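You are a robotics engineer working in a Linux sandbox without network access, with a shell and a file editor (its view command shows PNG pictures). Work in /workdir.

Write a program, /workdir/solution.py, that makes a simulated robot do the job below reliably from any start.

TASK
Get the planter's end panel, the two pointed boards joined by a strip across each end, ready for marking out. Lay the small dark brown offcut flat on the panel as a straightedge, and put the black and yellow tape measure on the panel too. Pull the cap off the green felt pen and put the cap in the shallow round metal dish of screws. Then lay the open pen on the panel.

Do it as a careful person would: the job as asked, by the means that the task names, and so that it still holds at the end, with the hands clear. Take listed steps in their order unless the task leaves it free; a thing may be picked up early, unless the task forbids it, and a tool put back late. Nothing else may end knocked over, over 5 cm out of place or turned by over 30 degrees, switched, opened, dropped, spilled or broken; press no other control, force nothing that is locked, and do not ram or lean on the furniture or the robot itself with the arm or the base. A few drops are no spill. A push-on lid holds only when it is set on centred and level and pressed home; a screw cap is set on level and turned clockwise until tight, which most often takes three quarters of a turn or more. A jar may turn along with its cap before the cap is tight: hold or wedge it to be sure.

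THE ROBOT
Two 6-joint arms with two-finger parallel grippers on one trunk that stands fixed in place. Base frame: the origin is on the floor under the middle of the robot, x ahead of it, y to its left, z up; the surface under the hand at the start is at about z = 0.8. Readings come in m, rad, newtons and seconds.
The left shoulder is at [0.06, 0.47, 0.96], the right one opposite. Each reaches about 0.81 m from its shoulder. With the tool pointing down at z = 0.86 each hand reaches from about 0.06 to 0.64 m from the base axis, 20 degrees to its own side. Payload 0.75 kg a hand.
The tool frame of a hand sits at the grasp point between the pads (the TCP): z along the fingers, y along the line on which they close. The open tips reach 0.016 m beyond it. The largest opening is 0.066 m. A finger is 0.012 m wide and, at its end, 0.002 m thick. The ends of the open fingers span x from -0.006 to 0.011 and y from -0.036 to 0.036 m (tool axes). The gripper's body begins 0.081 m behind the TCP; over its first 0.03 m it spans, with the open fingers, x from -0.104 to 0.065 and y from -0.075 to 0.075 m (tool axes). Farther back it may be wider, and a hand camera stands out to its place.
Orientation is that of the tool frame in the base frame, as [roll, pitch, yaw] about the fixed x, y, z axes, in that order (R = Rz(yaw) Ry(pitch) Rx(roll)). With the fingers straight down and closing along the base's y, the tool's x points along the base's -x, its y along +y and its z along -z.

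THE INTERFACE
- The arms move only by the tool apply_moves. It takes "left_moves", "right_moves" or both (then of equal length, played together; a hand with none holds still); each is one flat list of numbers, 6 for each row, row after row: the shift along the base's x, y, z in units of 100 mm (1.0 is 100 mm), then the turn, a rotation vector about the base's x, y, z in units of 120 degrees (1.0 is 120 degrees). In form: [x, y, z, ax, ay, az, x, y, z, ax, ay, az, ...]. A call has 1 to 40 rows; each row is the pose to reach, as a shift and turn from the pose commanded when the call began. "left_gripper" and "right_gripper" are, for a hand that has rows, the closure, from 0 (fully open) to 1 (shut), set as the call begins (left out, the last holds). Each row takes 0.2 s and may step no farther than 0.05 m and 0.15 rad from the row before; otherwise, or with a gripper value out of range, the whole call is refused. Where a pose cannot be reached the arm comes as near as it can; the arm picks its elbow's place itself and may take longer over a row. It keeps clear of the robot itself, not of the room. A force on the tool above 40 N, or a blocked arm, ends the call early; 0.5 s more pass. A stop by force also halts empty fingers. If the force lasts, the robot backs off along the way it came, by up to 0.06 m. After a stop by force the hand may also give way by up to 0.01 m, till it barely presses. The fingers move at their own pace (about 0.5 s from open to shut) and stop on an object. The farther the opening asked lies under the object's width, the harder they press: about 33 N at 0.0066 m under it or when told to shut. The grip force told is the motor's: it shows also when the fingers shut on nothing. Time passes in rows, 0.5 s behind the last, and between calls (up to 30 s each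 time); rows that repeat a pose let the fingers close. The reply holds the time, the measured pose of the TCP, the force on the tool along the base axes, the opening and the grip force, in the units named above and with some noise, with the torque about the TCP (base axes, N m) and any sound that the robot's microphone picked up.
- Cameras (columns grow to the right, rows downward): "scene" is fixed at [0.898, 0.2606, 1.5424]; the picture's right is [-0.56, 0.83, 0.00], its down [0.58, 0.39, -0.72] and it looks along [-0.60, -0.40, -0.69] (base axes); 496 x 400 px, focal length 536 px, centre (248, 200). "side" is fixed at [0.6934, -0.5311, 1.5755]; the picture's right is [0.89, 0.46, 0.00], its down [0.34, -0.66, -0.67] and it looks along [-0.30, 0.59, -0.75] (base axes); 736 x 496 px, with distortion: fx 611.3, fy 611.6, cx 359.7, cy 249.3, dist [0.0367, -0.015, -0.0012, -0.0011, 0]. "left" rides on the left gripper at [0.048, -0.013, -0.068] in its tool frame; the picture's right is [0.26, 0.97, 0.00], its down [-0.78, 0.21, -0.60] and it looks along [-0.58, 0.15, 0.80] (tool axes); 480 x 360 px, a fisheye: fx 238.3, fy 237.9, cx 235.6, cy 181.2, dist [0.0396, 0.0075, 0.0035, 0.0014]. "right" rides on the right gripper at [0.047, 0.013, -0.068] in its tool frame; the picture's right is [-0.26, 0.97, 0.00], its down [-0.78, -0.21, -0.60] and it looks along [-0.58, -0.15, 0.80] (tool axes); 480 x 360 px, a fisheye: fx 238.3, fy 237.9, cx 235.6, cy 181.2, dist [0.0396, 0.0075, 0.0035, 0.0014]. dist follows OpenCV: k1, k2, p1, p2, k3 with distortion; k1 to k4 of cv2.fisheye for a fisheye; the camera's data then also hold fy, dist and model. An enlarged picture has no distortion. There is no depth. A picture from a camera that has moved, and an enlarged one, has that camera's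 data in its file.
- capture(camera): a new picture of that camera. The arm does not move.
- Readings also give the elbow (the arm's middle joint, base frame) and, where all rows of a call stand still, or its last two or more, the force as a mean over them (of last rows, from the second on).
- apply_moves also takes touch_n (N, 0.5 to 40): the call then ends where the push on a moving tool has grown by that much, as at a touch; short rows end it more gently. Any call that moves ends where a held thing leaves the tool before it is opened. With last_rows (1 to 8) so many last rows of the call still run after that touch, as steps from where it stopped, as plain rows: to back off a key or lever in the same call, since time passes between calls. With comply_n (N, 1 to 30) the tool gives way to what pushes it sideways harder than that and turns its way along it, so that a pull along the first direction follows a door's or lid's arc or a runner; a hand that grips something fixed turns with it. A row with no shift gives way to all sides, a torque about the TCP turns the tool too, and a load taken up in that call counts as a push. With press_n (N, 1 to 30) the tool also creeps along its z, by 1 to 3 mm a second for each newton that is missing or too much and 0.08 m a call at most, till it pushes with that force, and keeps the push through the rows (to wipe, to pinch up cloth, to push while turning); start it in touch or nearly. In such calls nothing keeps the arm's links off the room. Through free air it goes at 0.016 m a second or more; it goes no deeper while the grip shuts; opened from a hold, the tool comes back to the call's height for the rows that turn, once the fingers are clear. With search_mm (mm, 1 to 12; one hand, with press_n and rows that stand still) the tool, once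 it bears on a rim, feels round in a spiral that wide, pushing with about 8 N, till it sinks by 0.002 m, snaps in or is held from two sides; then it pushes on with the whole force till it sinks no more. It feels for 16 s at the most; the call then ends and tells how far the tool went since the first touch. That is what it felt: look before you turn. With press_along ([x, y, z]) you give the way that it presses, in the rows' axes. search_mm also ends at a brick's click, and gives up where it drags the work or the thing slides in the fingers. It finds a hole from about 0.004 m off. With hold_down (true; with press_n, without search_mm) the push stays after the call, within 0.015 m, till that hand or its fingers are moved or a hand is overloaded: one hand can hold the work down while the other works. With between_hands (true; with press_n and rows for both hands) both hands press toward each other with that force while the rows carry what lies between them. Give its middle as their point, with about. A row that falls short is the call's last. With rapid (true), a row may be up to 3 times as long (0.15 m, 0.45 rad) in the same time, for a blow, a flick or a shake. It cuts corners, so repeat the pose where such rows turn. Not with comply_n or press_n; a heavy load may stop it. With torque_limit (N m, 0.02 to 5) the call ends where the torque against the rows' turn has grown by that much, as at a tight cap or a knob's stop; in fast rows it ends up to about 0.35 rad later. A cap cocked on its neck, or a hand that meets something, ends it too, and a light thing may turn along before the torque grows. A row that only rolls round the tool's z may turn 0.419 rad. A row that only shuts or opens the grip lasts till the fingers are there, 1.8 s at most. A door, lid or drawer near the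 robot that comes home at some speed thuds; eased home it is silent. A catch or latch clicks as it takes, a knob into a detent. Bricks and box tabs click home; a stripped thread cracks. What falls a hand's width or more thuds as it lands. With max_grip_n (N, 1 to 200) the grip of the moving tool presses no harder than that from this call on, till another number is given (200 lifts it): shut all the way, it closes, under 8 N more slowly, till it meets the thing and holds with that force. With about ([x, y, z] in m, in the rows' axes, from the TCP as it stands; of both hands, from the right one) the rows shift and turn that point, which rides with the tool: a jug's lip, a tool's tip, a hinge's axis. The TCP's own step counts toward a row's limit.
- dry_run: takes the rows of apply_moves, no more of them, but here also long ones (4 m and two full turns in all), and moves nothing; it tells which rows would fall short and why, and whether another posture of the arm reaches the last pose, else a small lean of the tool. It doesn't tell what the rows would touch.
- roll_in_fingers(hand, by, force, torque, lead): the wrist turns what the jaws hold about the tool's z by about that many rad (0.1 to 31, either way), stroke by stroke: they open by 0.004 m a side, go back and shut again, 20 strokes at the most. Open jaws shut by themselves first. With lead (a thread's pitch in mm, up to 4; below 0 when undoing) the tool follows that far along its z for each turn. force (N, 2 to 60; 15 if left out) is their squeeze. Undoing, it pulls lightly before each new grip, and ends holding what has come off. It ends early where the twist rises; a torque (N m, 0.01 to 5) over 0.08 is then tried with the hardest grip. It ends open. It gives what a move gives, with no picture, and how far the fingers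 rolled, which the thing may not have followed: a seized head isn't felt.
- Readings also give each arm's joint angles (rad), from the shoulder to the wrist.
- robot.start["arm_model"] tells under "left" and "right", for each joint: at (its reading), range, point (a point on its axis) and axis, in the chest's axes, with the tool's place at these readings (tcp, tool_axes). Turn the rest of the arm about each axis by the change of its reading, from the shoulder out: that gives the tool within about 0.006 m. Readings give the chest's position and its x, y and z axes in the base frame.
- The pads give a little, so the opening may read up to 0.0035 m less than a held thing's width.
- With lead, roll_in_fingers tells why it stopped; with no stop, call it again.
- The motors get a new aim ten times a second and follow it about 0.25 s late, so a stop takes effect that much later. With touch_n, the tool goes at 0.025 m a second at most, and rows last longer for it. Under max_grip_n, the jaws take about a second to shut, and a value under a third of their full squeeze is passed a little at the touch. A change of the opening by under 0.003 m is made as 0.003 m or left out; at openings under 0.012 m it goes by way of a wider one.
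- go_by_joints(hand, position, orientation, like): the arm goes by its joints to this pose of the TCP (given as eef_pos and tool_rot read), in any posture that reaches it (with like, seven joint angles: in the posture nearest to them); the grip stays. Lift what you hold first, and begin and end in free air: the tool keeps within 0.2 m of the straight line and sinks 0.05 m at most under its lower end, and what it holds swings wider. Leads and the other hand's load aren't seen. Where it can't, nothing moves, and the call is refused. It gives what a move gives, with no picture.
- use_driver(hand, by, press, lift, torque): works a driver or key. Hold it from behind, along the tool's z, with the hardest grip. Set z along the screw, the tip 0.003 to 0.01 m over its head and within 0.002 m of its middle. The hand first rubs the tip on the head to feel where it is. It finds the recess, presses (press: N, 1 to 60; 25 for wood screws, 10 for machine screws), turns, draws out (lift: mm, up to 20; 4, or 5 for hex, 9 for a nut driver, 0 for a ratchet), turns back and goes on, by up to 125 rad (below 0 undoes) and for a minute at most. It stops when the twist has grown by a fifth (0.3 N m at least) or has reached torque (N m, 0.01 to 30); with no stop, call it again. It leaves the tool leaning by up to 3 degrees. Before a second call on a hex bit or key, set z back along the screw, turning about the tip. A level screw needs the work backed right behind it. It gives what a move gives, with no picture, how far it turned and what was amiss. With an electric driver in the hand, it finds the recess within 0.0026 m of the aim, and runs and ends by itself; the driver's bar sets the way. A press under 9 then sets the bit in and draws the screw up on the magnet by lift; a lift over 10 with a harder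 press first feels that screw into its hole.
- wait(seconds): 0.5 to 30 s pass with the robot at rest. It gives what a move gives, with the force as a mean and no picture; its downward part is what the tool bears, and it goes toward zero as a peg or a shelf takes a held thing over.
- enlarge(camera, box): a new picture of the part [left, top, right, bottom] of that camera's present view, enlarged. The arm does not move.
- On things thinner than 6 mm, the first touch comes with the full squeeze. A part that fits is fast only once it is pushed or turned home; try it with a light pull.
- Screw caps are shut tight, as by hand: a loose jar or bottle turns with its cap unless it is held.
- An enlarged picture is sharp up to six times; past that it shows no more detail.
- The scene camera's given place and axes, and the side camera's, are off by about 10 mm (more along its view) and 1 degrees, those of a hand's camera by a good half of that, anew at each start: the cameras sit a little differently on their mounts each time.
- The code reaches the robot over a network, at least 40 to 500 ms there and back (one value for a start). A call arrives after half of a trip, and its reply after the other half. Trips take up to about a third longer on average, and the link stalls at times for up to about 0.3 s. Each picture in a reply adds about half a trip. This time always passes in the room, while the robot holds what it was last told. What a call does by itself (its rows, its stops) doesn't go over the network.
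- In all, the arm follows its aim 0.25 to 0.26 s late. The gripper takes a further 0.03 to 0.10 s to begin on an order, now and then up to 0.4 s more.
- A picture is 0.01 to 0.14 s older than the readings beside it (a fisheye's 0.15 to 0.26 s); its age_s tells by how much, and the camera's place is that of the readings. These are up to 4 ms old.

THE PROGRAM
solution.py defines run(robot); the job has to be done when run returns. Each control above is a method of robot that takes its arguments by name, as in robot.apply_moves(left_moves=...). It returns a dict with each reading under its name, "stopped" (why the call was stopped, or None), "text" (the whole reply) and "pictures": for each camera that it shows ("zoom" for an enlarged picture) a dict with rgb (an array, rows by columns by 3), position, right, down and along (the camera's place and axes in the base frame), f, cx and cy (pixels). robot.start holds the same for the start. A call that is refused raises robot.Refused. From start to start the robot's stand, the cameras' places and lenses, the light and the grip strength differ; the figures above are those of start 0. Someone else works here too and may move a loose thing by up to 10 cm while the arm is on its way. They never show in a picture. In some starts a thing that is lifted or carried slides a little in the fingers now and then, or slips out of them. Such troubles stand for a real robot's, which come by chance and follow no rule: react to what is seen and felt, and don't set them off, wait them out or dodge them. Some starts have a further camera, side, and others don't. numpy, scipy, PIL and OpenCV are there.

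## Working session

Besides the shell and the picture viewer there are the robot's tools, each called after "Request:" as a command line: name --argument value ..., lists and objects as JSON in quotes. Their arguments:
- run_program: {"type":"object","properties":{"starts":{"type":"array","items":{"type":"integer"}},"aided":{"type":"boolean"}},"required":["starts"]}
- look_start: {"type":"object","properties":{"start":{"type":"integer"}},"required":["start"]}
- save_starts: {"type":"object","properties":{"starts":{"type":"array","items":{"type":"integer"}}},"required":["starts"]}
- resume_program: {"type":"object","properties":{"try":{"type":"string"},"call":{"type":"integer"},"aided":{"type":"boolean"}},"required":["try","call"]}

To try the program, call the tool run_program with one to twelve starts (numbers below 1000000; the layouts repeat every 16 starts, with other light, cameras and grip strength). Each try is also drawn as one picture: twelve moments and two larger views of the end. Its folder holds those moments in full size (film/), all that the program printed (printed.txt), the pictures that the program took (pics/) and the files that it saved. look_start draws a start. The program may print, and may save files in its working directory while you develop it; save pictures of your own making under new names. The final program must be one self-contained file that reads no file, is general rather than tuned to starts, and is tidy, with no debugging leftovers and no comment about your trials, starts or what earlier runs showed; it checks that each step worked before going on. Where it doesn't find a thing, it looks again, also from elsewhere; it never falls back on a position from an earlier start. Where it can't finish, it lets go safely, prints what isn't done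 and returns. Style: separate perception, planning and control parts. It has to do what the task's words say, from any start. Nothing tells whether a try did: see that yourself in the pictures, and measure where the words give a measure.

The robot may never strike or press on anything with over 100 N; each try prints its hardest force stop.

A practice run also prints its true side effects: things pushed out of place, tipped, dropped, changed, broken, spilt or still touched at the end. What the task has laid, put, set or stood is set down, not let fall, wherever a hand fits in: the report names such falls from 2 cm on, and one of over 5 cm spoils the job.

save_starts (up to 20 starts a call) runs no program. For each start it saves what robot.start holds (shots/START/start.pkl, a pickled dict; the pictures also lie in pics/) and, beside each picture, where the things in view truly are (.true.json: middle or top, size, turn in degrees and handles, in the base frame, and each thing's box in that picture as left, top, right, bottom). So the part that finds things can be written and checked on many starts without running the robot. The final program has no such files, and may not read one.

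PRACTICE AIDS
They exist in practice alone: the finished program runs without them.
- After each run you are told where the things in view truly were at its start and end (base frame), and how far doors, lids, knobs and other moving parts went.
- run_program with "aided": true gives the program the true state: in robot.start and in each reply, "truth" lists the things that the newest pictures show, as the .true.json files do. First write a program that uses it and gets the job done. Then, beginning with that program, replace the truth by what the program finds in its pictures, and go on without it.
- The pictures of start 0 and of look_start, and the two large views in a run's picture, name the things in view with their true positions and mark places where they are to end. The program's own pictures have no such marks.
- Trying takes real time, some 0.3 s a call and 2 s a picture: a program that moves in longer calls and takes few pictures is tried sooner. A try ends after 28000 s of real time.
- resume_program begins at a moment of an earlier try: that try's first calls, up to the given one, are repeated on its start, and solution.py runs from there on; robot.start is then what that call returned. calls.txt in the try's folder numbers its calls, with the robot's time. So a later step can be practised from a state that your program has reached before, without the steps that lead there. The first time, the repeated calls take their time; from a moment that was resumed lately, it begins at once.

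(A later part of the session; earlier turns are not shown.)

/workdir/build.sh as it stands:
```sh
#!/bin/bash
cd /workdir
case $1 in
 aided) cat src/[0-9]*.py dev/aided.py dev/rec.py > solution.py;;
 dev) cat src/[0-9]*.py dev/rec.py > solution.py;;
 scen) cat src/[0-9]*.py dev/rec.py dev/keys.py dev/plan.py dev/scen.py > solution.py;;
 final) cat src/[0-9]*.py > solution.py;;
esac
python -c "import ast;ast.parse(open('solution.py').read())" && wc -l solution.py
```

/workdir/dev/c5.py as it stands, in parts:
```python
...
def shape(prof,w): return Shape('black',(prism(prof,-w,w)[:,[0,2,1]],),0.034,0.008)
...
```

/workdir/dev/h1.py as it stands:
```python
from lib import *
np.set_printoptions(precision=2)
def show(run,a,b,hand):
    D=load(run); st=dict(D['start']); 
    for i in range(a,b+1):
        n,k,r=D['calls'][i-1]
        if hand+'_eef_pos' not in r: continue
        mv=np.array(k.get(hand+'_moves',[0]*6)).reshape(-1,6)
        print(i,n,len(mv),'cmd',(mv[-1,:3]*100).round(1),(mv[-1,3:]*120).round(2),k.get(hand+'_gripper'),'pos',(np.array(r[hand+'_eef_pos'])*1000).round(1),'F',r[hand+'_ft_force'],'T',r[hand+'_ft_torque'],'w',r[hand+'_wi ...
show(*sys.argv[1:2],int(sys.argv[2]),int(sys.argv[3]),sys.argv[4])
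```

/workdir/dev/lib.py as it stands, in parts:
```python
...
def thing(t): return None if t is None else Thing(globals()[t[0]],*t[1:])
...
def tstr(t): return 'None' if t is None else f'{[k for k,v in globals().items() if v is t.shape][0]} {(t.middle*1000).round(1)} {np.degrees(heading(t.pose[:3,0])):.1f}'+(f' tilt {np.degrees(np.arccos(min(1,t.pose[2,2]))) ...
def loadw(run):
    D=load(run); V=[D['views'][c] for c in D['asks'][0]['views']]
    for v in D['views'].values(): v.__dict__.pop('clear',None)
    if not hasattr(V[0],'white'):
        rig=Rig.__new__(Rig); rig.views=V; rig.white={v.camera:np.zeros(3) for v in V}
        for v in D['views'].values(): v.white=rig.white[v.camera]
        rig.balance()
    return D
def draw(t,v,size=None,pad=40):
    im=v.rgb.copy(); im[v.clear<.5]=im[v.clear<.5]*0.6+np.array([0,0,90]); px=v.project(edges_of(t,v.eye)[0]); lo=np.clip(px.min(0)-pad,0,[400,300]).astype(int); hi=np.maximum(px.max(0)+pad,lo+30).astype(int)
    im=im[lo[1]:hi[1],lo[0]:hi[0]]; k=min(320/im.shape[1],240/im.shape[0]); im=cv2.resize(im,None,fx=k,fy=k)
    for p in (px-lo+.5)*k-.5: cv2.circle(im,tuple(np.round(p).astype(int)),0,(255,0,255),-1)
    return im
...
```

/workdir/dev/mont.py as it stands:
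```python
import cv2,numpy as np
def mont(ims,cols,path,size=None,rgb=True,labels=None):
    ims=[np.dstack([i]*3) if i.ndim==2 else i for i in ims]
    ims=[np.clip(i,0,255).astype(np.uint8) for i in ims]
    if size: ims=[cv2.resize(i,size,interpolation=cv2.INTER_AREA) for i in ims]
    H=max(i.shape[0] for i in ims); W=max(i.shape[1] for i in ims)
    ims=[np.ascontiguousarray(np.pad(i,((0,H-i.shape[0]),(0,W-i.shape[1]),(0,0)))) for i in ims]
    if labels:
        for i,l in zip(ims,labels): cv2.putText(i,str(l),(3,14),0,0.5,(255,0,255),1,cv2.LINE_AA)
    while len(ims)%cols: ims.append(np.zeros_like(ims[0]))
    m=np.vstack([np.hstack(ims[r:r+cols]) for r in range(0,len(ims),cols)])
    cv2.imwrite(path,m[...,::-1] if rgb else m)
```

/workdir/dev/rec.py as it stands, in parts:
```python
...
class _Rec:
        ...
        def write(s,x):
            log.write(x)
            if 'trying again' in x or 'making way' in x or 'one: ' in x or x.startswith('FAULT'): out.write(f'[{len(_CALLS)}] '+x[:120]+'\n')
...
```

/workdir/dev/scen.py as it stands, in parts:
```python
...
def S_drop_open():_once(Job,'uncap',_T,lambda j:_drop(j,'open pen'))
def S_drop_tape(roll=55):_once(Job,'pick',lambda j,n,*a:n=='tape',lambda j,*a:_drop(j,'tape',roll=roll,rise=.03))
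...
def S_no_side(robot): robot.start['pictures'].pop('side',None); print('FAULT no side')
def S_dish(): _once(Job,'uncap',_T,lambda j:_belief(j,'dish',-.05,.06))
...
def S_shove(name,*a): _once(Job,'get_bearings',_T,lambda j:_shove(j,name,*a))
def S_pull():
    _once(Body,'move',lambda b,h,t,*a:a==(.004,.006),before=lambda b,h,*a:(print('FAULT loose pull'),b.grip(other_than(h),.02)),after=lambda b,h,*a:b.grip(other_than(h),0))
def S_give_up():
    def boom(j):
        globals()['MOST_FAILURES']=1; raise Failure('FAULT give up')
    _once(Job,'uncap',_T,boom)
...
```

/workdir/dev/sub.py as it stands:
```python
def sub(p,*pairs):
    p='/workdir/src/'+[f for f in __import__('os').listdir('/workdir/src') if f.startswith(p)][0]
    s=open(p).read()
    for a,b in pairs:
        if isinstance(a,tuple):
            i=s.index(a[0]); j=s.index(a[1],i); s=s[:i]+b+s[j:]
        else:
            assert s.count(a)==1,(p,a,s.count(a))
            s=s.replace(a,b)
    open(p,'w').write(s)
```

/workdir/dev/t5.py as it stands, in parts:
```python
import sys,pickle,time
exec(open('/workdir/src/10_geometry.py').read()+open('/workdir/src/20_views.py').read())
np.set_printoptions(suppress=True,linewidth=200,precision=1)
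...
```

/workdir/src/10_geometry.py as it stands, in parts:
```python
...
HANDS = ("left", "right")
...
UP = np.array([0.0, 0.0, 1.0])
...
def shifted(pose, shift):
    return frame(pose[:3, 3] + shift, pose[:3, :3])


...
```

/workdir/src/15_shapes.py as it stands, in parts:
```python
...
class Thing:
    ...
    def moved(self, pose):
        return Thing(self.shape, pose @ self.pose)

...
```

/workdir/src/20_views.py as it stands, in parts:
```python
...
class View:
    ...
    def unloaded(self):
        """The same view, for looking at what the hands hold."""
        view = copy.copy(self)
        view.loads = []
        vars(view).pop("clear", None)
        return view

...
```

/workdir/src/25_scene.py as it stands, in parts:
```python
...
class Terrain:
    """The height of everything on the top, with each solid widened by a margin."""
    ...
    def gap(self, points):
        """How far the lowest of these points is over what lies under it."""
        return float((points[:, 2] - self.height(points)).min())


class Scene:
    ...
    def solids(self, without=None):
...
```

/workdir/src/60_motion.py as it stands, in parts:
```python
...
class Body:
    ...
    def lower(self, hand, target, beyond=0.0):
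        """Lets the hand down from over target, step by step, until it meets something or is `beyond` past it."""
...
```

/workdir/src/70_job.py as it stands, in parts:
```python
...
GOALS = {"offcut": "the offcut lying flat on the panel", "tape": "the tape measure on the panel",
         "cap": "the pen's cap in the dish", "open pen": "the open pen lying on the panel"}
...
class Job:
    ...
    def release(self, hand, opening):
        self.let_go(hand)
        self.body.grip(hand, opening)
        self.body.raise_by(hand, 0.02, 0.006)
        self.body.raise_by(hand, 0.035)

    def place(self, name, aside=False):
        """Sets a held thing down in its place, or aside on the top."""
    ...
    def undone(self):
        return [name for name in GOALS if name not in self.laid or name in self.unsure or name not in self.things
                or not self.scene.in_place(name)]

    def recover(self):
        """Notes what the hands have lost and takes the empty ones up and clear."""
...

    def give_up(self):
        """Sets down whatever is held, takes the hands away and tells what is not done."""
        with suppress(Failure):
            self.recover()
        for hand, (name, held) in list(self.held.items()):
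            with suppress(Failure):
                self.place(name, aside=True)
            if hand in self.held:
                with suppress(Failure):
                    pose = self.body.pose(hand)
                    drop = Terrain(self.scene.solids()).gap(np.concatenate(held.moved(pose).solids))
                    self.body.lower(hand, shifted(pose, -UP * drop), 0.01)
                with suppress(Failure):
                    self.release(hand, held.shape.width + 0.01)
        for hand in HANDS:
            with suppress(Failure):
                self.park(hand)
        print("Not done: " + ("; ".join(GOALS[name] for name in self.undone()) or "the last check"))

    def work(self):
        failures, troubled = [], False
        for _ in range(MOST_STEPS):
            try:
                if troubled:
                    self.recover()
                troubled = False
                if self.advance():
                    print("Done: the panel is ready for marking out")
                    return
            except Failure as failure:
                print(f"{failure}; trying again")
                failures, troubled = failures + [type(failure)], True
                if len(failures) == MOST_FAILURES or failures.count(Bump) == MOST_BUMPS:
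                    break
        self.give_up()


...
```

```bash
cd /workdir; python - <<'E'
import sys; sys.path.insert(0,'dev')
from sub import sub
sub('70',
(("    def give_up(self):","    def work(self):"),'''    def unload(self, hand):
        """Sets down what a hand holds: on a free part of the top, or else right under the hand."""
        with suppress(Failure):
            self.recover()
            if hand in self.held:
                self.place(self.held[hand][0], aside=True)
        with suppress(Failure):
            self.recover()
        if hand in self.held:
            pose, held = self.body.pose(hand), self.held[hand][1]
            drop = Terrain(self.scene.solids()).gap(np.concatenate(held.moved(pose).solids))
            with suppress(Failure):
                self.body.lower(hand, shifted(pose, -UP * drop), 0.01)
            self.release(hand, held.shape.width + 0.01)

    def give_up(self):
        """Lets go safely, takes the hands away and tells what is not done."""
        for step, hand in itertools.product((self.unload, self.park), HANDS):
            with suppress(Failure):
                step(hand)
        print("Not done: " + ("; ".join(GOALS[name] for name in self.undone()) or "the last check"))

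'''))
p='src/10_geometry.py'; s=open(p).read()
if not s.startswith('"""'):
    open(p,'w').write('''"""Gets the planter's end panel ready for marking out.

Perception calibrates arms and cameras on the texture of the work top and finds each thing by fitting
its shape to the pictures. Planning chooses grasps, places and ways from what was found. Control moves
the hands, checks each step by touch and sight, and repeats whatever is not yet done.
"""

'''+s)
E
cat > dev/plan.py <<'E'
_PLAN={0:'S_give_up()',1:'S_shove("tape",-.05,-.08,35)',2:'S_shove("tape",.09,-.03,-60)',3:'S_dish()',4:'S_no_side(robot);S_drop_open()',5:'S_shove("pen",.07,.06,40)',6:'S_pull()',7:'S_drop_tape()'}
E
./build.sh scen; sed -n '/^_run2/,/^def S_slip/p' dev/scen.py
```

```text
1952 solution.py
_run2=_run
def _run(robot):
    s=_KEYS.get(tuple(round(float(x),4) for x in robot.start['pictures']['scene']['position']))
    if s in _PLAN: print('FAULT plan',_PLAN[s]); exec(_PLAN[s],globals(),{'robot':robot})
    _run2(robot)
def S_slip(name,frac):
```

Request:
run_program --starts '[0,1,2,3,4,5,6,7]'

```text
start 0: the program ran to its end; ended at 407 s after 232 calls; force stops 0; side effects: none; picture: runs/022_start0/film.png
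truly, at the start (base frame, m): dark offcut middle [0.5, 0.1, 0.81], turned -90.0 degrees; planter end panel middle [0.52, -0.07, 0.819], turned 0.0 degrees; tape measure middle [0.44, -0.25, 0.827], turned 0.0 degrees; felt pen middle [0.32, 0.142, 0.804], turned -91.0 degrees; tape lock middle [0.478, -0.25, 0.833], slid to -0.0 (shut 0.0, open 0.008); tape hook middle [0.45, -0.25, 0.806], slid to -0.0 (shut 0.0, open 0.056); pen cap middle [0.261, 0.142, 0.805], turned -91.0 degrees; wood screw middle [0.455, 0.249, 0.807], turned -12.0 degrees; wood screw middle [0.474, 0.249, 0.807], turned -12.0 degrees; wood screw middle [0.467, 0.251, 0.807], turned 168.0 degrees; screw dish middle [0.48, 0.25, 0.808], turned -90.0 degrees; wood screw middle [0.493, 0.249, 0.807], turned -12.0 degrees; wood screw middle [0.486, 0.251, 0.807], turned 168.0 degrees; wood chip middle [0.628, -0.222, 0.801], turned -30.0 degrees; wood screw middle [0.505, 0.251, 0.807], turned 168.0 degrees; brown screw box left flap middle [0.648, 0.164, 0.91], turned to 6.0 degrees (shut 0.0, open 110.0)
truly, at the end (base frame, m): dark offcut middle [0.451, -0.019, 0.829], turned 0.0 degrees; planter end panel middle [0.52, -0.07, 0.819], turned 0.0 degrees; tape measure middle [0.527, -0.135, 0.845], turned 0.0 degrees; felt pen middle [0.441, 0.091, 0.804], turned 180.0 degrees; wood screw middle [0.467, 0.251, 0.807], turned 168.0 degrees; wood screw middle [0.455, 0.249, 0.807], turned -12.0 degrees; wood screw middle [0.486, 0.251, 0.807], turned 168.0 degrees; wood screw middle [0.474, 0.249, 0.807], turned -12.0 degrees; screw dish middle [0.48, 0.25, 0.808], turned -90.0 degrees; wood screw middle [0.505, 0.251, 0.807], turned 168.0 degrees; wood screw middle [0.493, 0.249, 0.807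], turned -12.0 degrees; wood chip middle [0.619, 0.367, 0.801], turned 25.0 degrees; short batten middle [0.663, -0.603, 0.827], turned 0.0 degrees
truly, parts that move: tape lock slides from 0 (shut) to 8 (open) mm: -0 at the start, -0 to -0 on the way, -0 at the end; tape hook slides from 0 (shut) to 56 (open) mm: -0 at the start, -0 to -0 on the way, -0 at the end; brown screw box left flap turns from 0 (shut) to 110 (open) degrees: 6 at the start, 6 to 6 on the way, 6 at the end; brown screw box lid turns from 0 (shut) to 170 (open) degrees: 177.2 at the start, 177.2 to 177.2 on the way, 177.2 at the end; brown screw box lock tab turns from -89 (shut) to 110 (open) degrees: 22 at the start, 22 to 22 on the way, 22 at the end; brown screw box right flap turns from 0 (shut) to 110 (open) degrees: 14 at the start, 14 to 14 on the way, 14 at the end
[0] FAULT plan
[183] FAULT give up; trying again
[232] Not done: the pen's cap in the dish; the open pen lying on the panel
232 calls

start 1: the program ran to its end; ended at 501 s after 305 calls; force stops 0; side effects: none; picture: runs/022_start1/film.png
truly, at the start (base frame, m): dark offcut middle [0.55, 0.15, 0.81], turned -90.0 degrees; planter end panel middle [0.57, -0.02, 0.819], turned 0.0 degrees; tape measure middle [0.49, -0.2, 0.827], turned 0.0 degrees; felt pen middle [0.37, 0.192, 0.804], turned -91.0 degrees; tape lock middle [0.528, -0.2, 0.833], slid to -0.0 (shut 0.0, open 0.008); tape hook middle [0.5, -0.2, 0.806], slid to -0.0 (shut 0.0, open 0.056); pen cap middle [0.311, 0.192, 0.805], turned -91.0 degrees
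truly, at the end (base frame, m): dark offcut middle [0.501, 0.032, 0.829], turned 0.0 degrees; planter end panel middle [0.57, -0.021, 0.819], turned 0.0 degrees; tape measure middle [0.565, -0.083, 0.845], turned 0.0 degrees; felt pen middle [0.514, -0.038, 0.822], turned 90.0 degrees; pen cap middle [0.531, 0.326, 0.809], turned -90.0 degrees; wood screw middle [0.517, 0.301, 0.807], turned 168.0 degrees; wood screw middle [0.505, 0.299, 0.807], turned -12.0 degrees; wood screw middle [0.524, 0.299, 0.807], turned -12.0 degrees; wood screw middle [0.536, 0.301, 0.807], turned 168.0 degrees; screw dish middle [0.53, 0.3, 0.808], turned -90.0 degrees; wood screw middle [0.543, 0.299, 0.807], turned -12.0 degrees; wood screw middle [0.555, 0.301, 0.807], turned 168.0 degrees; wood chip middle [0.669, 0.417, 0.801], turned 25.0 degrees
truly, parts that move: tape lock slides from 0 (shut) to 8 (open) mm: -0 at the start, -0 to -0 on the way, -0 at the end; tape hook slides from 0 (shut) to 56 (open) mm: -0 at the start, -0 to -0 on the way, -0 at the end; brown screw box left flap turns from 0 (shut) to 110 (open) degrees: 6 at the start, 6 to 6 on the way, 6 at the end; brown screw box lock tab turns from -89 (shut) to 110 (open) degrees: 22 at the start, 22 to 22 on the way, 22 at the end; brown screw box lid turns from 0 (shut) to 170 (open) degrees: 177.2 at the start, 177.2 to 177.2 on the way, 177.2 at the end; brown screw box right flap turns from 0 (shut) to 110 (open) degrees: 14 at the start, 14 to 14 on the way, 14 at the end
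[0] FAULT plan
[78] FAULT shoved
[305] Done: the panel is ready for marking out
305 calls

start 2: the program ran to its end; ended at 478 s after 297 calls; force stops 2, the hardest at 40 N; side effects: none; picture: runs/022_start2/film.png
truly, at the start (base frame, m): dark offcut middle [0.5, 0.15, 0.81], turned -90.0 degrees; planter end panel middle [0.52, -0.02, 0.819], turned 0.0 degrees; tape measure middle [0.44, -0.2, 0.827], turned 0.0 degrees; felt pen middle [0.32, 0.192, 0.804], turned -91.0 degrees; tape lock middle [0.478, -0.2, 0.833], slid to -0.0 (shut 0.0, open 0.008); tape hook middle [0.45, -0.2, 0.806], slid to -0.0 (shut 0.0, open 0.056); pen cap middle [0.261, 0.192, 0.805], turned -91.0 degrees
truly, at the end (base frame, m): dark offcut middle [0.452, 0.034, 0.829], turned 0.0 degrees; planter end panel middle [0.521, -0.02, 0.819], turned 0.0 degrees; tape measure middle [0.46, -0.089, 0.845], turned 2.0 degrees; felt pen middle [0.465, -0.026, 0.822], turned 90.0 degrees; pen cap middle [0.474, 0.329, 0.809], turned 102.0 degrees; wood screw middle [0.467, 0.301, 0.807], turned 168.0 degrees; wood screw middle [0.455, 0.299, 0.807], turned -12.0 degrees; wood screw middle [0.486, 0.301, 0.807], turned 168.0 degrees; wood screw middle [0.474, 0.299, 0.807], turned -12.0 degrees; screw dish middle [0.48, 0.3, 0.808], turned -90.0 degrees; wood screw middle [0.505, 0.301, 0.807], turned 168.0 degrees; wood screw middle [0.493, 0.299, 0.807], turned -12.0 degrees; wood chip middle [0.619, 0.417, 0.801], turned 25.0 degrees; short batten middle [0.663, -0.553, 0.827], turned 0.0 degrees; pointed picket middle [0.619, -0.716, 0.809], turned -90.0 degrees
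truly, parts that move: tape lock slides from 0 (shut) to 8 (open) mm: -0 at the start, -0 to -0 on the way, -0 at the end; tape hook slides from 0 (shut) to 56 (open) mm: -0 at the start, -0 to -0 on the way, -0 at the end; brown screw box left flap turns from 0 (shut) to 110 (open) degrees: 6 at the start, 6 to 6 on the way, 6 at the end; brown screw box lid turns from 0 (shut) to 170 (open) degrees: 177.2 at the start, 177.2 to 177.2 on the way, 177.2 at the end; brown screw box lock tab turns from -89 (shut) to 110 (open) degrees: 22 at the start, 22 to 22 on the way, 22 at the end; brown screw box right flap turns from 0 (shut) to 110 (open) degrees: 14 at the start, 14 to 14 on the way, 14 at the end
[0] FAULT plan
[70] the right hand was stopped: stopped in row 2 (right hand): the force on the tool passed its limit at 40 N (the readings 
[86] the right hand was stopped: stopped in row 2 (right hand): the force on the tool passed its limit at 40 N (the readings 
[297] Done: the panel is ready for marking out
297 calls

start 3: the program ran to its end; ended at 461 s after 243 calls; force stops 0; side effects: none; picture: runs/022_start3/film.png
truly, at the start (base frame, m): dark offcut middle [0.5, 0.1, 0.81], turned -90.0 degrees; planter end panel middle [0.52, -0.07, 0.819], turned 0.0 degrees; tape measure middle [0.44, -0.25, 0.827], turned 0.0 degrees; felt pen middle [0.32, 0.142, 0.804], turned -91.0 degrees; pen cap middle [0.261, 0.142, 0.805], turned -91.0 degrees; wood screw middle [0.455, 0.249, 0.807], turned -12.0 degrees; wood screw middle [0.474, 0.249, 0.807], turned -12.0 degrees; wood screw middle [0.467, 0.251, 0.807], turned 168.0 degrees; screw dish middle [0.48, 0.25, 0.808], turned -90.0 degrees; wood screw middle [0.493, 0.249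, 0.807], turned -12.0 degrees; wood screw middle [0.486, 0.251, 0.807], turned 168.0 degrees; wood screw middle [0.505, 0.251, 0.807], turned 168.0 degrees; tape lock middle [0.478, -0.25, 0.833], slid to -0.0 (shut 0.0, open 0.008); brown screw box left flap middle [0.648, 0.164, 0.91], turned to 6.0 degrees (shut 0.0, open 110.0); brown screw box lock tab middle [0.703, 0.112, 0.912], turned to 22.0 degrees (shut -89.0, open 110.0); brown screw box middle [0.713, 0.142, 0.854], turned -18.0 degrees
truly, at the end (base frame, m): dark offcut middle [0.451, -0.019, 0.829], turned -1.0 degrees; planter end panel middle [0.52, -0.07, 0.819], turned 0.0 degrees; tape measure middle [0.528, -0.135, 0.845], turned 1.0 degrees; felt pen middle [0.465, -0.076, 0.822], turned 90.0 degrees; wood screw middle [0.467, 0.251, 0.807], turned 168.0 degrees; wood screw middle [0.455, 0.249, 0.807], turned -12.0 degrees; wood screw middle [0.486, 0.251, 0.807], turned 168.0 degrees; started screw middle [0.62, -0.604, 0.845], turned -90.0 degrees; wood screw middle [0.474, 0.249, 0.807], turned -12.0 degrees; screw dish middle [0.48, 0.25, 0.808], turned -90.0 degrees; wood screw middle [0.505, 0.251, 0.807], turned 168.0 degrees; wood screw middle [0.493, 0.249, 0.807], turned -12.0 degrees; pen cap middle [0.483, 0.224, 0.809], turned -80.0 degrees; wood chip middle [0.619, 0.367, 0.801], turned 25.0 degrees; short batten middle [0.663, -0.604, 0.827], turned 0.0 degrees
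truly, parts that move: tape lock slides from 0 (shut) to 8 (open) mm: -0 at the start, -0 to -0 on the way, -0 at the end; brown screw box left flap turns from 0 (shut) to 110 (open) degrees: 6 at the start, 6 to 6 on the way, 6 at the end; brown screw box lock tab turns from -89 (shut) to 110 (open) degrees: 22 at the start, 22 to 22 on the way, 22 at the end; brown screw box lid turns from 0 (shut) to 170 (open) degrees: 177.2 at the start, 177.2 to 177.2 on the way, 177.2 at the end; brown screw box right flap turns from 0 (shut) to 110 (open) degrees: 14 at the start, 14 to 14 on the way, 14 at the end; tape hook slides from 0 (shut) to 56 (open) mm: -0 at the start, -0 to -0 on the way, -0 at the end
[0] FAULT plan
[171] FAULT belief
[243] Done: the panel is ready for marking out
243 calls

start 4: the program ran to its end; ended at 550 s after 291 calls; force stops 0; side effects: none; picture: runs/022_start4/film.png
truly, at the start (base frame, m): dark offcut middle [0.55, 0.15, 0.81], turned -90.0 degrees; planter end panel middle [0.57, -0.02, 0.819], turned 0.0 degrees; tape measure middle [0.49, -0.2, 0.827], turned 0.0 degrees; felt pen middle [0.37, 0.192, 0.804], turned -91.0 degrees; pen cap middle [0.311, 0.192, 0.805], turned -91.0 degrees; tape lock middle [0.528, -0.2, 0.833], slid to -0.0 (shut 0.0, open 0.008); wood screw middle [0.505, 0.299, 0.807], turned -12.0 degrees; wood screw middle [0.517, 0.301, 0.807], turned 168.0 degrees; wood screw middle [0.524, 0.299, 0.807], turned -12.0 degrees; screw dish middle [0.53, 0.3, 0.808], turned -90.0 degrees; wood screw middle [0.536, 0.301, 0.807], turned 168.0 degrees; wood screw middle [0.543, 0.299, 0.807], turned -12.0 degrees; wood screw middle [0.555, 0.301, 0.807], turned 168.0 degrees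; brown screw box left flap middle [0.698, 0.214, 0.91], turned to 6.0 degrees (shut 0.0, open 110.0); brown screw box lock tab middle [0.753, 0.163, 0.912], turned to 22.0 degrees (shut -89.0, open 110.0); brown screw box lid middle [0.788, 0.27, 0.913], turned to 177.2 degrees (shut 0.0, open 170.0)
truly, at the end (base frame, m): dark offcut middle [0.504, 0.034, 0.829], turned 0.0 degrees; planter end panel middle [0.57, -0.019, 0.819], turned 0.0 degrees; tape measure middle [0.578, -0.082, 0.845], turned 1.0 degrees; felt pen middle [0.503, -0.037, 0.822], turned 90.0 degrees; pen cap middle [0.529, 0.324, 0.809], turned -90.0 degrees; wood screw middle [0.517, 0.301, 0.807], turned 168.0 degrees; wood screw middle [0.505, 0.299, 0.807], turned -12.0 degrees; wood screw middle [0.524, 0.299, 0.807], turned -12.0 degrees; wood screw middle [0.536, 0.301, 0.807], turned 168.0 degrees; screw dish middle [0.53, 0.3, 0.808], turned -90.0 degrees; wood screw middle [0.543, 0.299, 0.807], turned -12.0 degrees; wood screw middle [0.555, 0.301, 0.807], turned 168.0 degrees; started screw middle [0.67, -0.553, 0.845], turned -90.0 degrees
truly, parts that move: tape lock slides from 0 (shut) to 8 (open) mm: -0 at the start, -0 to -0 on the way, -0 at the end; brown screw box left flap turns from 0 (shut) to 110 (open) degrees: 6 at the start, 6 to 6 on the way, 6 at the end; brown screw box lock tab turns from -89 (shut) to 110 (open) degrees: 22 at the start, 22 to 22 on the way, 22 at the end; brown screw box lid turns from 0 (shut) to 170 (open) degrees: 177.2 at the start, 177.2 to 177.2 on the way, 177.2 at the end; tape hook slides from 0 (shut) to 56 (open) mm: -0 at the start, -0 to -0 on the way, -0 at the end; brown screw box right flap turns from 0 (shut) to 110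 (open) degrees: 14 at the start, 14 to 14 on the way, 14 at the end
[0] FAULT plan
[0] FAULT no side
[171] FAULT drop
[174] the open pen has left the right hand; trying again
[291] Done: the panel is ready for marking out
291 calls

start 5: the program ran to its end; ended at 561 s after 288 calls; force stops 0; side effects: none; picture: runs/022_start5/film.png
truly, at the start (base frame, m): dark offcut middle [0.5, 0.15, 0.81], turned -90.0 degrees; planter end panel middle [0.52, -0.02, 0.819], turned 0.0 degrees; tape measure middle [0.44, -0.2, 0.827], turned 0.0 degrees; felt pen middle [0.32, 0.192, 0.804], turned -91.0 degrees; tape lock middle [0.478, -0.2, 0.833], slid to -0.0 (shut 0.0, open 0.008); pen cap middle [0.261, 0.192, 0.805], turned -91.0 degrees; tape hook middle [0.45, -0.2, 0.806], slid to -0.0 (shut 0.0, open 0.056); wood screw middle [0.455, 0.299, 0.807], turned -12.0 degrees; wood screw middle [0.474, 0.299, 0.807], turned -12.0 degrees; wood screw middle [0.467, 0.301, 0.807], turned 168.0 degrees; screw dish middle [0.48, 0.3, 0.808], turned -90.0 degrees; wood screw middle [0.493, 0.299, 0.807], turned -12.0 degrees; wood screw middle [0.486, 0.301, 0.807], turned 168.0 degrees; wood screw middle [0.505, 0.301, 0.807], turned 168.0 degrees; brown screw box left flap middle [0.648, 0.214, 0.91], turned to 6.0 degrees (shut 0.0, open 110.0); wood chip middle [0.628, -0.172, 0.801], turned -30.0 degrees
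truly, at the end (base frame, m): dark offcut middle [0.45, 0.032, 0.829], turned -1.0 degrees; planter end panel middle [0.52, -0.021, 0.819], turned 0.0 degrees; tape measure middle [0.526, -0.086, 0.845], turned -1.0 degrees; felt pen middle [0.464, -0.025, 0.822], turned 91.0 degrees; pen cap middle [0.475, 0.326, 0.809], turned -80.0 degrees; wood screw middle [0.467, 0.301, 0.807], turned 168.0 degrees; wood screw middle [0.455, 0.299, 0.807], turned -12.0 degrees; wood screw middle [0.486, 0.301, 0.807], turned 168.0 degrees; wood screw middle [0.474, 0.299, 0.807], turned -12.0 degrees; screw dish middle [0.48, 0.3, 0.808], turned -90.0 degrees; wood screw middle [0.505, 0.301, 0.807], turned 168.0 degrees; wood screw middle [0.493, 0.299, 0.807], turned -12.0 degrees; short batten middle [0.663, -0.553, 0.827], turned 0.0 degrees; pointed picket middle [0.619, -0.716, 0.809], turned -90.0 degrees
truly, parts that move: tape lock slides from 0 (shut) to 8 (open) mm: -0 at the start, -0 to -0 on the way, -0 at the end; tape hook slides from 0 (shut) to 56 (open) mm: -0 at the start, -0 to -0 on the way, -0 at the end; brown screw box left flap turns from 0 (shut) to 110 (open) degrees: 6 at the start, 6 to 6 on the way, 6 at the end; brown screw box lid turns from 0 (shut) to 170 (open) degrees: 177.2 at the start, 177.2 to 177.2 on the way, 177.2 at the end; brown screw box lock tab turns from -89 (shut) to 110 (open) degrees: 22 at the start, 22 to 22 on the way, 22 at the end; brown screw box right flap turns from 0 (shut) to 110 (open) degrees: 14 at the start, 14 to 14 on the way, 14 at the end
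[0] FAULT plan
[46] no hand can take the pen as it lies; trying again
[54] no hand can take the offcut as it lies; making way
[288] Done: the panel is ready for marking out
288 calls

start 6: the program ran to its end; ended at 542 s after 325 calls; force stops 0; side effects: none; picture: runs/022_start6/film.png
truly, at the start (base frame, m): dark offcut middle [0.5, 0.1, 0.81], turned -90.0 degrees; planter end panel middle [0.52, -0.07, 0.819], turned 0.0 degrees; tape measure middle [0.44, -0.25, 0.827], turned 0.0 degrees; felt pen middle [0.32, 0.142, 0.804], turned -91.0 degrees; pen cap middle [0.261, 0.142, 0.805], turned -91.0 degrees; tape lock middle [0.478, -0.25, 0.833], slid to -0.0 (shut 0.0, open 0.008); wood screw middle [0.455, 0.249, 0.807], turned -12.0 degrees; tape hook middle [0.45, -0.25, 0.806], slid to -0.0 (shut 0.0, open 0.056); wood screw middle [0.474, 0.249, 0.807], turned -12.0 degrees; wood screw middle [0.467, 0.251, 0.807], turned 168.0 degrees; screw dish middle [0.48, 0.25, 0.808], turned -90.0 degrees; wood screw middle [0.493, 0.249, 0.807], turned -12.0 degrees; wood screw middle [0.486, 0.251, 0.807], turned 168.0 degrees; brown screw box left flap middle [0.648, 0.164, 0.91], turned to 6.0 degrees (shut 0.0, open 110.0); brown screw box lock tab middle [0.703, 0.113, 0.912], turned to 22.0 degrees (shut -89.0, open 110.0)
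truly, at the end (base frame, m): dark offcut middle [0.452, -0.015, 0.829], turned 0.0 degrees; planter end panel middle [0.52, -0.07, 0.819], turned 0.0 degrees; tape measure middle [0.528, -0.134, 0.845], turned 0.0 degrees; felt pen middle [0.465, -0.076, 0.822], turned 90.0 degrees; pen cap middle [0.477, 0.276, 0.809], turned -90.0 degrees; wood screw middle [0.467, 0.251, 0.807], turned 168.0 degrees; wood screw middle [0.455, 0.249, 0.807], turned -12.0 degrees; wood screw middle [0.486, 0.251, 0.807], turned 168.0 degrees; wood screw middle [0.474, 0.249, 0.807], turned -12.0 degrees; screw dish middle [0.48, 0.25, 0.808], turned -90.0 degrees; wood screw middle [0.505, 0.251, 0.807], turned 168.0 degrees; wood screw middle [0.493, 0.249, 0.807], turned -12.0 degrees; wood chip middle [0.619, 0.367, 0.801], turned 25.0 degrees; short batten middle [0.663, -0.603, 0.827], turned 0.0 degrees
truly, parts that move: tape lock slides from 0 (shut) to 8 (open) mm: -0 at the start, -0 to -0 on the way, -0 at the end; tape hook slides from 0 (shut) to 56 (open) mm: -0 at the start, -0 to -0 on the way, -0 at the end; brown screw box left flap turns from 0 (shut) to 110 (open) degrees: 6 at the start, 6 to 6 on the way, 6 at the end; brown screw box lock tab turns from -89 (shut) to 110 (open) degrees: 22 at the start, 22 to 22 on the way, 22 at the end; brown screw box lid turns from 0 (shut) to 170 (open) degrees: 177.2 at the start, 177.2 to 177.2 on the way, 177.2 at the end; brown screw box right flap turns from 0 (shut) to 110 (open) degrees: 14 at the start, 14 to 14 on the way, 14 at the end
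[0] FAULT plan
[182] FAULT loose pull
[186] the cap did not come off into the hand; making way
[325] Done: the panel is ready for marking out
325 calls

start 7: the program ran to its end; ended at 525 s after 305 calls; force stops 0; side effects: none; picture: runs/022_start7/film.png
truly, at the start (base frame, m): dark offcut middle [0.55, 0.15, 0.81], turned -90.0 degrees; planter end panel middle [0.57, -0.02, 0.819], turned 0.0 degrees; tape measure middle [0.49, -0.2, 0.827], turned 0.0 degrees; felt pen middle [0.37, 0.192, 0.804], turned -91.0 degrees; tape lock middle [0.528, -0.2, 0.833], slid to -0.0 (shut 0.0, open 0.008); pen cap middle [0.311, 0.192, 0.805], turned -91.0 degrees; wood screw middle [0.505, 0.299, 0.807], turned -12.0 degrees; wood screw middle [0.524, 0.299, 0.807], turned -12.0 degrees; wood screw middle [0.517, 0.301, 0.807], turned 168.0 degrees; screw dish middle [0.53, 0.3, 0.808], turned -90.0 degrees; wood screw middle [0.543, 0.299, 0.807], turned -12.0 degrees; wood screw middle [0.536, 0.301, 0.807], turned 168.0 degrees; wood screw middle [0.555, 0.301, 0.807], turned 168.0 degrees
truly, at the end (base frame, m): dark offcut middle [0.501, 0.033, 0.829], turned -1.0 degrees; planter end panel middle [0.571, -0.021, 0.819], turned 0.0 degrees; tape measure middle [0.568, -0.084, 0.845], turned 1.0 degrees; felt pen middle [0.515, -0.038, 0.822], turned 90.0 degrees; pen cap middle [0.528, 0.325, 0.809], turned -90.0 degrees; wood screw middle [0.517, 0.301, 0.807], turned 168.0 degrees; wood screw middle [0.505, 0.299, 0.807], turned -12.0 degrees; wood screw middle [0.524, 0.299, 0.807], turned -12.0 degrees; wood screw middle [0.536, 0.301, 0.807], turned 168.0 degrees; screw dish middle [0.53, 0.3, 0.808], turned -90.0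 degrees; wood screw middle [0.543, 0.299, 0.807], turned -12.0 degrees; wood screw middle [0.555, 0.301, 0.807], turned 168.0 degrees
truly, parts that move: tape lock slides from 0 (shut) to 8 (open) mm: -0 at the start, -0 to -0 on the way, -0 at the end; brown screw box left flap turns from 0 (shut) to 110 (open) degrees: 6 at the start, 6 to 6 on the way, 6 at the end; brown screw box lock tab turns from -89 (shut) to 110 (open) degrees: 22 at the start, 22 to 22 on the way, 22 at the end; brown screw box lid turns from 0 (shut) to 170 (open) degrees: 177.2 at the start, 177.2 to 177.2 on the way, 177.2 at the end; tape hook slides from 0 (shut) to 56 (open) mm: -0 at the start, -0 to -0 on the way, -0 at the end; brown screw box right flap turns from 0 (shut) to 110 (open) degrees: 14 at the start, 14 to 14 on the way, 14 at the end
[0] FAULT plan
[114] FAULT drop
[117] the tape has left the right hand; trying again
[305] Done: the panel is ready for marking out
305 calls
```

```bash
cd /workdir/runs; sed -n '/^\[5[0-9]\] /,/^\[10[0-9]\] /p' 022_start2/log.txt | grep -v 'confirm \(PANEL\|DISH\|CARTON\|PEN\|OFFCUT\)' | cut -c1-190 | head -64; cd ../dev; python h1.py 022_start2 66 71 right;
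```

```text
[54] grip right [ 442. -199.  876.] yaw 0 lean 0  n=1 F=[4.6, 2.4, 5.8] w=0.056 t=129.2
    follow [55] right 4 held=None err [-0.1  0.2 -0.7] 0.4
[55] move right [ 441. -199.  852.] yaw -0 lean 0 miss [-0.1  0.2 -0.7] 0.4deg n=1 F=[2.9, 1.1, 4.9] w=0.056 t=130.8
[59] lower right [ 441. -199.  831.] yaw -1 lean 0 miss [ 0.1  0.1 -1.6] 0.3deg n=5 F=[3.8, 4.1, 5.7] w=0.056 t=135.0
[60] grip right [ 441. -199.  831.] yaw -1 lean 0  n=1 F=[10.7, 7.3, 10.1] w=0.0333 t=136.3
    follow [61] right 4 held=tape err [ -2.3  -1.5 -10.4] 0.9
[62] move right [ 442. -200.  853.] yaw -1 lean 1 miss [ 0.4 -0.3  0.5] 0.4deg n=2 F=[-2.7, -1.6, -11.5] w=0.0333 t=139.0
    follow [63] right 13 held=tape err [0.4 1.  6.3] 0.5
[67] move right [ 533. -228.  864.] yaw -60 lean 1 miss [1.2 0.9 5.5] 0.7deg n=5 F=[4.4, 1.2, 21.4] w=0.0333 t=146.7
  !call 70 stopped in row 2 (right hand): the force on the tool passed its limit at 40 N (the readings are from after the stop); the commanded pose is now the measured one stops so far: 1, t
the right hand was stopped: stopped in row 2 (right hand): the force on the tool passed its limit at 40 N (the readings are from after the stop); the commanded pose is now the measured one; 
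  !call 71 None stops so far: 1, the hardest at 40 N
  !call 72 None stops so far: 1, the hardest at 40 N
  !call 73 None stops so far: 1, the hardest at 40 N
[73] move right [ 534. -227.  864.] yaw -60 lean 1 miss [ 0.3  0.6 -1.8] 0.3deg n=2 F=[0.3, 0.6, -10.3] w=0.0333 t=153.9
  !call 74 None stops so far: 1, the hardest at 40 N
    follow [74] right 13 held=tape err [1.8 0.  5.6] 0.5
  !call 75 None stops so far: 1, the hardest at 40 N
  !call 76 None stops so far: 1, the hardest at 40 N
[76] move right [481. -82. 878.] yaw 0 lean 0 miss [0.5 0.9 0.7] 0.4deg n=3 F=[-10.4, -9.2, 0.0] w=0.0333 t=159.5
  !call 77 None stops so far: 1, the hardest at 40 N
  [80] #14 confirm_held TAPE_STANDING 3 -> None s=0.38/1.1 0.3s
  !call 81 None stops so far: 1, the hardest at 40 N
  !call 82 None stops so far: 1, the hardest at 40 N
  !call 83 None stops so far: 1, the hardest at 40 N
  !call 84 None stops so far: 1, the hardest at 40 N
  !call 85 None stops so far: 1, the hardest at 40 N
[85] move right [483. -82. 878.] yaw 0 lean 1 miss [1.3 1.2 8. ] 0.9deg n=5 F=[-11.8, -9.3, 26.9] w=0.0333 t=167.5
  !call 86 stopped in row 2 (right hand): the force on the tool passed its limit at 40 N (the readings are from after the stop); the commanded pose is now the measured one stops so far: 2, t
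the right hand was stopped: stopped in row 2 (right hand): the force on the tool passed its limit at 40 N (the readings are from after the stop); the commanded pose is now the measured one; 
  !call 87 None stops so far: 2, the hardest at 40 N
  !call 88 None stops so far: 2, the hardest at 40 N
[88] move right [471. -85. 878.] yaw -0 lean 1 miss [ 1.3 -1.7  0.2] 0.5deg n=1 F=[24.0, 21.3, 2.7] w=0.0333 t=171.5
  !call 89 None stops so far: 2, the hardest at 40 N
  [92] #20 confirm_held TAPE_STANDING 3 -> None s=0.36/1.1 0.3s
  !call 93 None stops so far: 2, the hardest at 40 N
  !call 94 None stops so far: 2, the hardest at 40 N
  !call 95 None stops so far: 2, the hardest at 40 N
  !call 96 None stops so far: 2, the hardest at 40 N
  !call 97 None stops so far: 2, the hardest at 40 N
[97] move right [471. -82. 878.] yaw 0 lean 1 miss [1.5 1.2 7.9] 0.8deg n=5 F=[-21.2, -22.3, 25.3] w=0.0333 t=179.5
  !call 98 None stops so far: 2, the hardest at 40 N
[98] lower right [472. -82. 878.] yaw 0 lean 1 miss [ 1.6  1.3 27.9] 0.8deg n=6 F=[-3.8, -5.8, 30.3] w=0.0333 t=180.6
  !call 99 None stops so far: 2, the hardest at 40 N
[99] grip right [464. -88. 837.] yaw 0 lean 4  n=1 F=[5.1, 3.5, 5.1] w=0.0434 t=181.8
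  !call 100 None stops so far: 2, the hardest at 40 N
    follow [100] right 5 held=None err [ -4.1  -3.5 -17.5] 1.8
  !call 101 None stops so far: 2, the hardest at 40 N
    follow [101] right 1 held=None err [-2.2 -1.3 -9.7] 1.3
  !call 102 None stops so far: 2, the hardest at 40 N
[102] move right [463. -88. 858.] yaw 0 lean 4 miss [-0.5 -0.6  1.7] 0.1deg n=3 F=[23.9, 24.8, 0.7] w=0.0434 t=185.8
66 apply_moves 2 cmd [-2.2  0.8 -5.9] [-0.44  0.53  0.04] None pos [ 533.5 -228.8  864.8] F [8.0, 3.7, 18.5] T [0.02, 0.41, 0.03] w 0.0333 q [27.4 40.7 65.7 -1.  72.9 87. ]
67 apply_moves 2 cmd [-1.4 -0.8 -5.8] [-0.4   0.55 -0.02] None pos [ 533.2 -228.7  864.6] F [4.4, 1.2, 21.4] T [0.07, 0.38, -0.03] w 0.0333 q [27.4 40.7 65.7 -1.1 72.9 87.1]
68 apply_moves 3 cmd [  0.1  -1.9 -13.6] [-0.32  0.51 -0.16] None pos [ 533.5 -228.7  864.1] F [-23.4, -11.6, 25.6] T [0.12, 0.03, 0.1] w 0.0333 q [27.4 40.7 65.7 -1.1 72.8 87. ]
69 apply_moves 2 cmd [ -1.5  -0.4 -13. ] [-0.44  0.73  0.05] None pos [ 534.1 -228.5  861.2] F [-3.9, -0.9, 38.4] T [-0.28, 0.89, -0.03] w 0.0336 q [27.4 40.9 65.9 -1.1 72.2 87. ]
70 apply_moves 2 cmd [ -2.3  -0.2 -10.2] [-0.53  0.87  0.09] None pos [ 533.9 -228.2  860.3] F [-0.5, 0.0, 2.2] T [0.08, -0.09, -0.03] w 0.0333 q [27.5 41.  66.  -1.3 72.1 87.1]
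71 wait 1 cmd [0 0 0] [0 0 0] None pos [ 533.9 -228.2  860.4] F [-0.4, -0.1, 0.4] T [0.02, 0.07, 0.01] w 0.0333 q [27.5 41.  66.  -1.3 72.1 87.1]
```

```bash
cd /workdir/dev; cat > i1.py <<'E'
from lib import *
D=loadw(sys.argv[1]); a=D['asks'][int(sys.argv[2])]; print(a['fn'],a['views'])
held=thing(a['args'][0]); tool=a['args'][1]; t=held.moved(tool); print(tstr(t))
ims=[]
for c in a['views']:
    v=D['views'][c].unloaded(); ims.append(cv2.resize(draw(t,v,pad=60),None,fx=1.4,fy=1.4))
H=max(i.shape[0] for i in ims); im=np.hstack([np.pad(i,((0,H-i.shape[0]),(0,4),(0,0))) for i in ims]); cv2.imwrite('/tmp/i1.png',im[...,::-1])
E
python i1.py 022_start2 14; sed -n '/^\[10[0-9]\] /,/^\[12[0-9]\] /p' ../runs/022_start2/log.txt | grep -v '!call\|follow'| cut -c1-150 | head -20; cat ../runs/022_start2/printed.txt
```

```text
confirm_held [78, 79, 80]
TAPE_STANDING [480.4 -81.9 874.7] 0.1
[102] move right [463. -88. 858.] yaw 0 lean 4 miss [-0.5 -0.6  1.7] 0.1deg n=3 F=[23.9, 24.8, 0.7] w=0.0434 t=185.8
[103] move right [463. -88. 894.] yaw 0 lean 4 miss [-0.5  0.   0.6] 0.3deg n=1 F=[-4.2, -4.3, -8.6] w=0.0434 t=187.5
[104] move right [461. -87. 933.] yaw 0 lean 3 miss [-1.3  1.   2.2] 0.4deg n=1 F=[-16.3, -15.8, -5.6] w=0.0434 t=189.1
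[105] move right [ 412. -102.  988.] yaw 8 lean 0 miss [-0.7  1.4 -0.6] 0.3deg n=1 F=[19.5, 20.6, 7.1] w=0.0434 t=191.0
[106] grip right [ 411. -102.  988.] yaw 8 lean 0  n=1 F=[16.9, 17.9, 3.9] w=0.0661 t=192.2
[109] move right [ 469. -144.  993.] yaw 79 lean 0 miss [-2.1  0.3  3.9] 0.6deg n=1 F=[-23.1, -18.0, -9.5] w=0.0661 t=198.1
  [113] #26 find tape 4 -> TAPE_STANDING [460.5 -88.2 846. ] yaw 2.1 pitch 0 c=0.67 s=0.69/3.6 1.9s
  [113] #27 confirm PANEL 4 -> PANEL [519.6 -18.6 800. ] yaw -0.1 pitch -0 c=0.63 d=1.6 s=0.61/2.9 0.1s
  [113] #28 confirm DISH 4 -> DISH [480.8 297.3 800. ] yaw 0.0 pitch 0 c=0.50 d=3.5 s=0.59/1.3 0.0s
  [113] #29 confirm CARTON 4 -> None s=0.37/0.7 0.0s
  [113] #30 find screw box 4 -> None s=0.19/2.0 0.6s
[114] move right [ 299. -499. 1042.] yaw 0 lean 0 miss [-0.7  1.  -7.7] 0.4deg n=1 F=[12.4, -0.8, 4.9] w=0.0661 t=207.1
[115] move left [635. 342. 913.] yaw -59 lean 40 miss [ 0.4 -0.4  6.8] 0.5deg n=1 F=[-18.1, 1.6, 1.6] w=0.0661 t=211.0
[119] move left [567. 173. 934.] yaw 12 lean 30 miss [ 1.8 -0.3 -0.7] 0.4deg n=2 F=[19.1, -14.4, 0.4] w=0.0661 t=220.1
  [123] #31 find screw box 4 -> CARTON [713.3 192.1 800. ] yaw -18.9 pitch 0 c=0.59 s=0.59/2.9 0.7s
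  [123] #32 confirm OFFCUT 4 -> OFFCUT [501.  150.4 810.5] yaw 89.7 pitch -0 c=0.86 d=0.7 s=0.81/3.3 0.1s
  [123] #33 confirm PEN 4 -> PEN [314.7 193.3 805.2] yaw -0.9 pitch -0 c=0.87 d=0.7 s=0.84/1.5 0.0s
  [123] #34 confirm TAPE_STANDING 4 -> TAPE_STANDING [460.5 -88.1 846. ] yaw 2.1 pitch 0 c=0.67 d=0.0 s=0.67/3.6 0.0s
[125] move left [498. 151. 899.] yaw -90 lean 25 miss [-3.1 -0.1 -1.1] 0.3deg n=2 F=[19.1, -10.7, -1.6] w=0.0661 t=230.5
[0] FAULT plan
[70] the right hand was stopped: stopped in row 2 (right hand): the force on the tool passed its limit at 40 N (the readings 
[86] the right hand was stopped: stopped in row 2 (right hand): the force on the tool passed its limit at 40 N (the readings 
[297] Done: the panel is ready for marking out
297 calls
```

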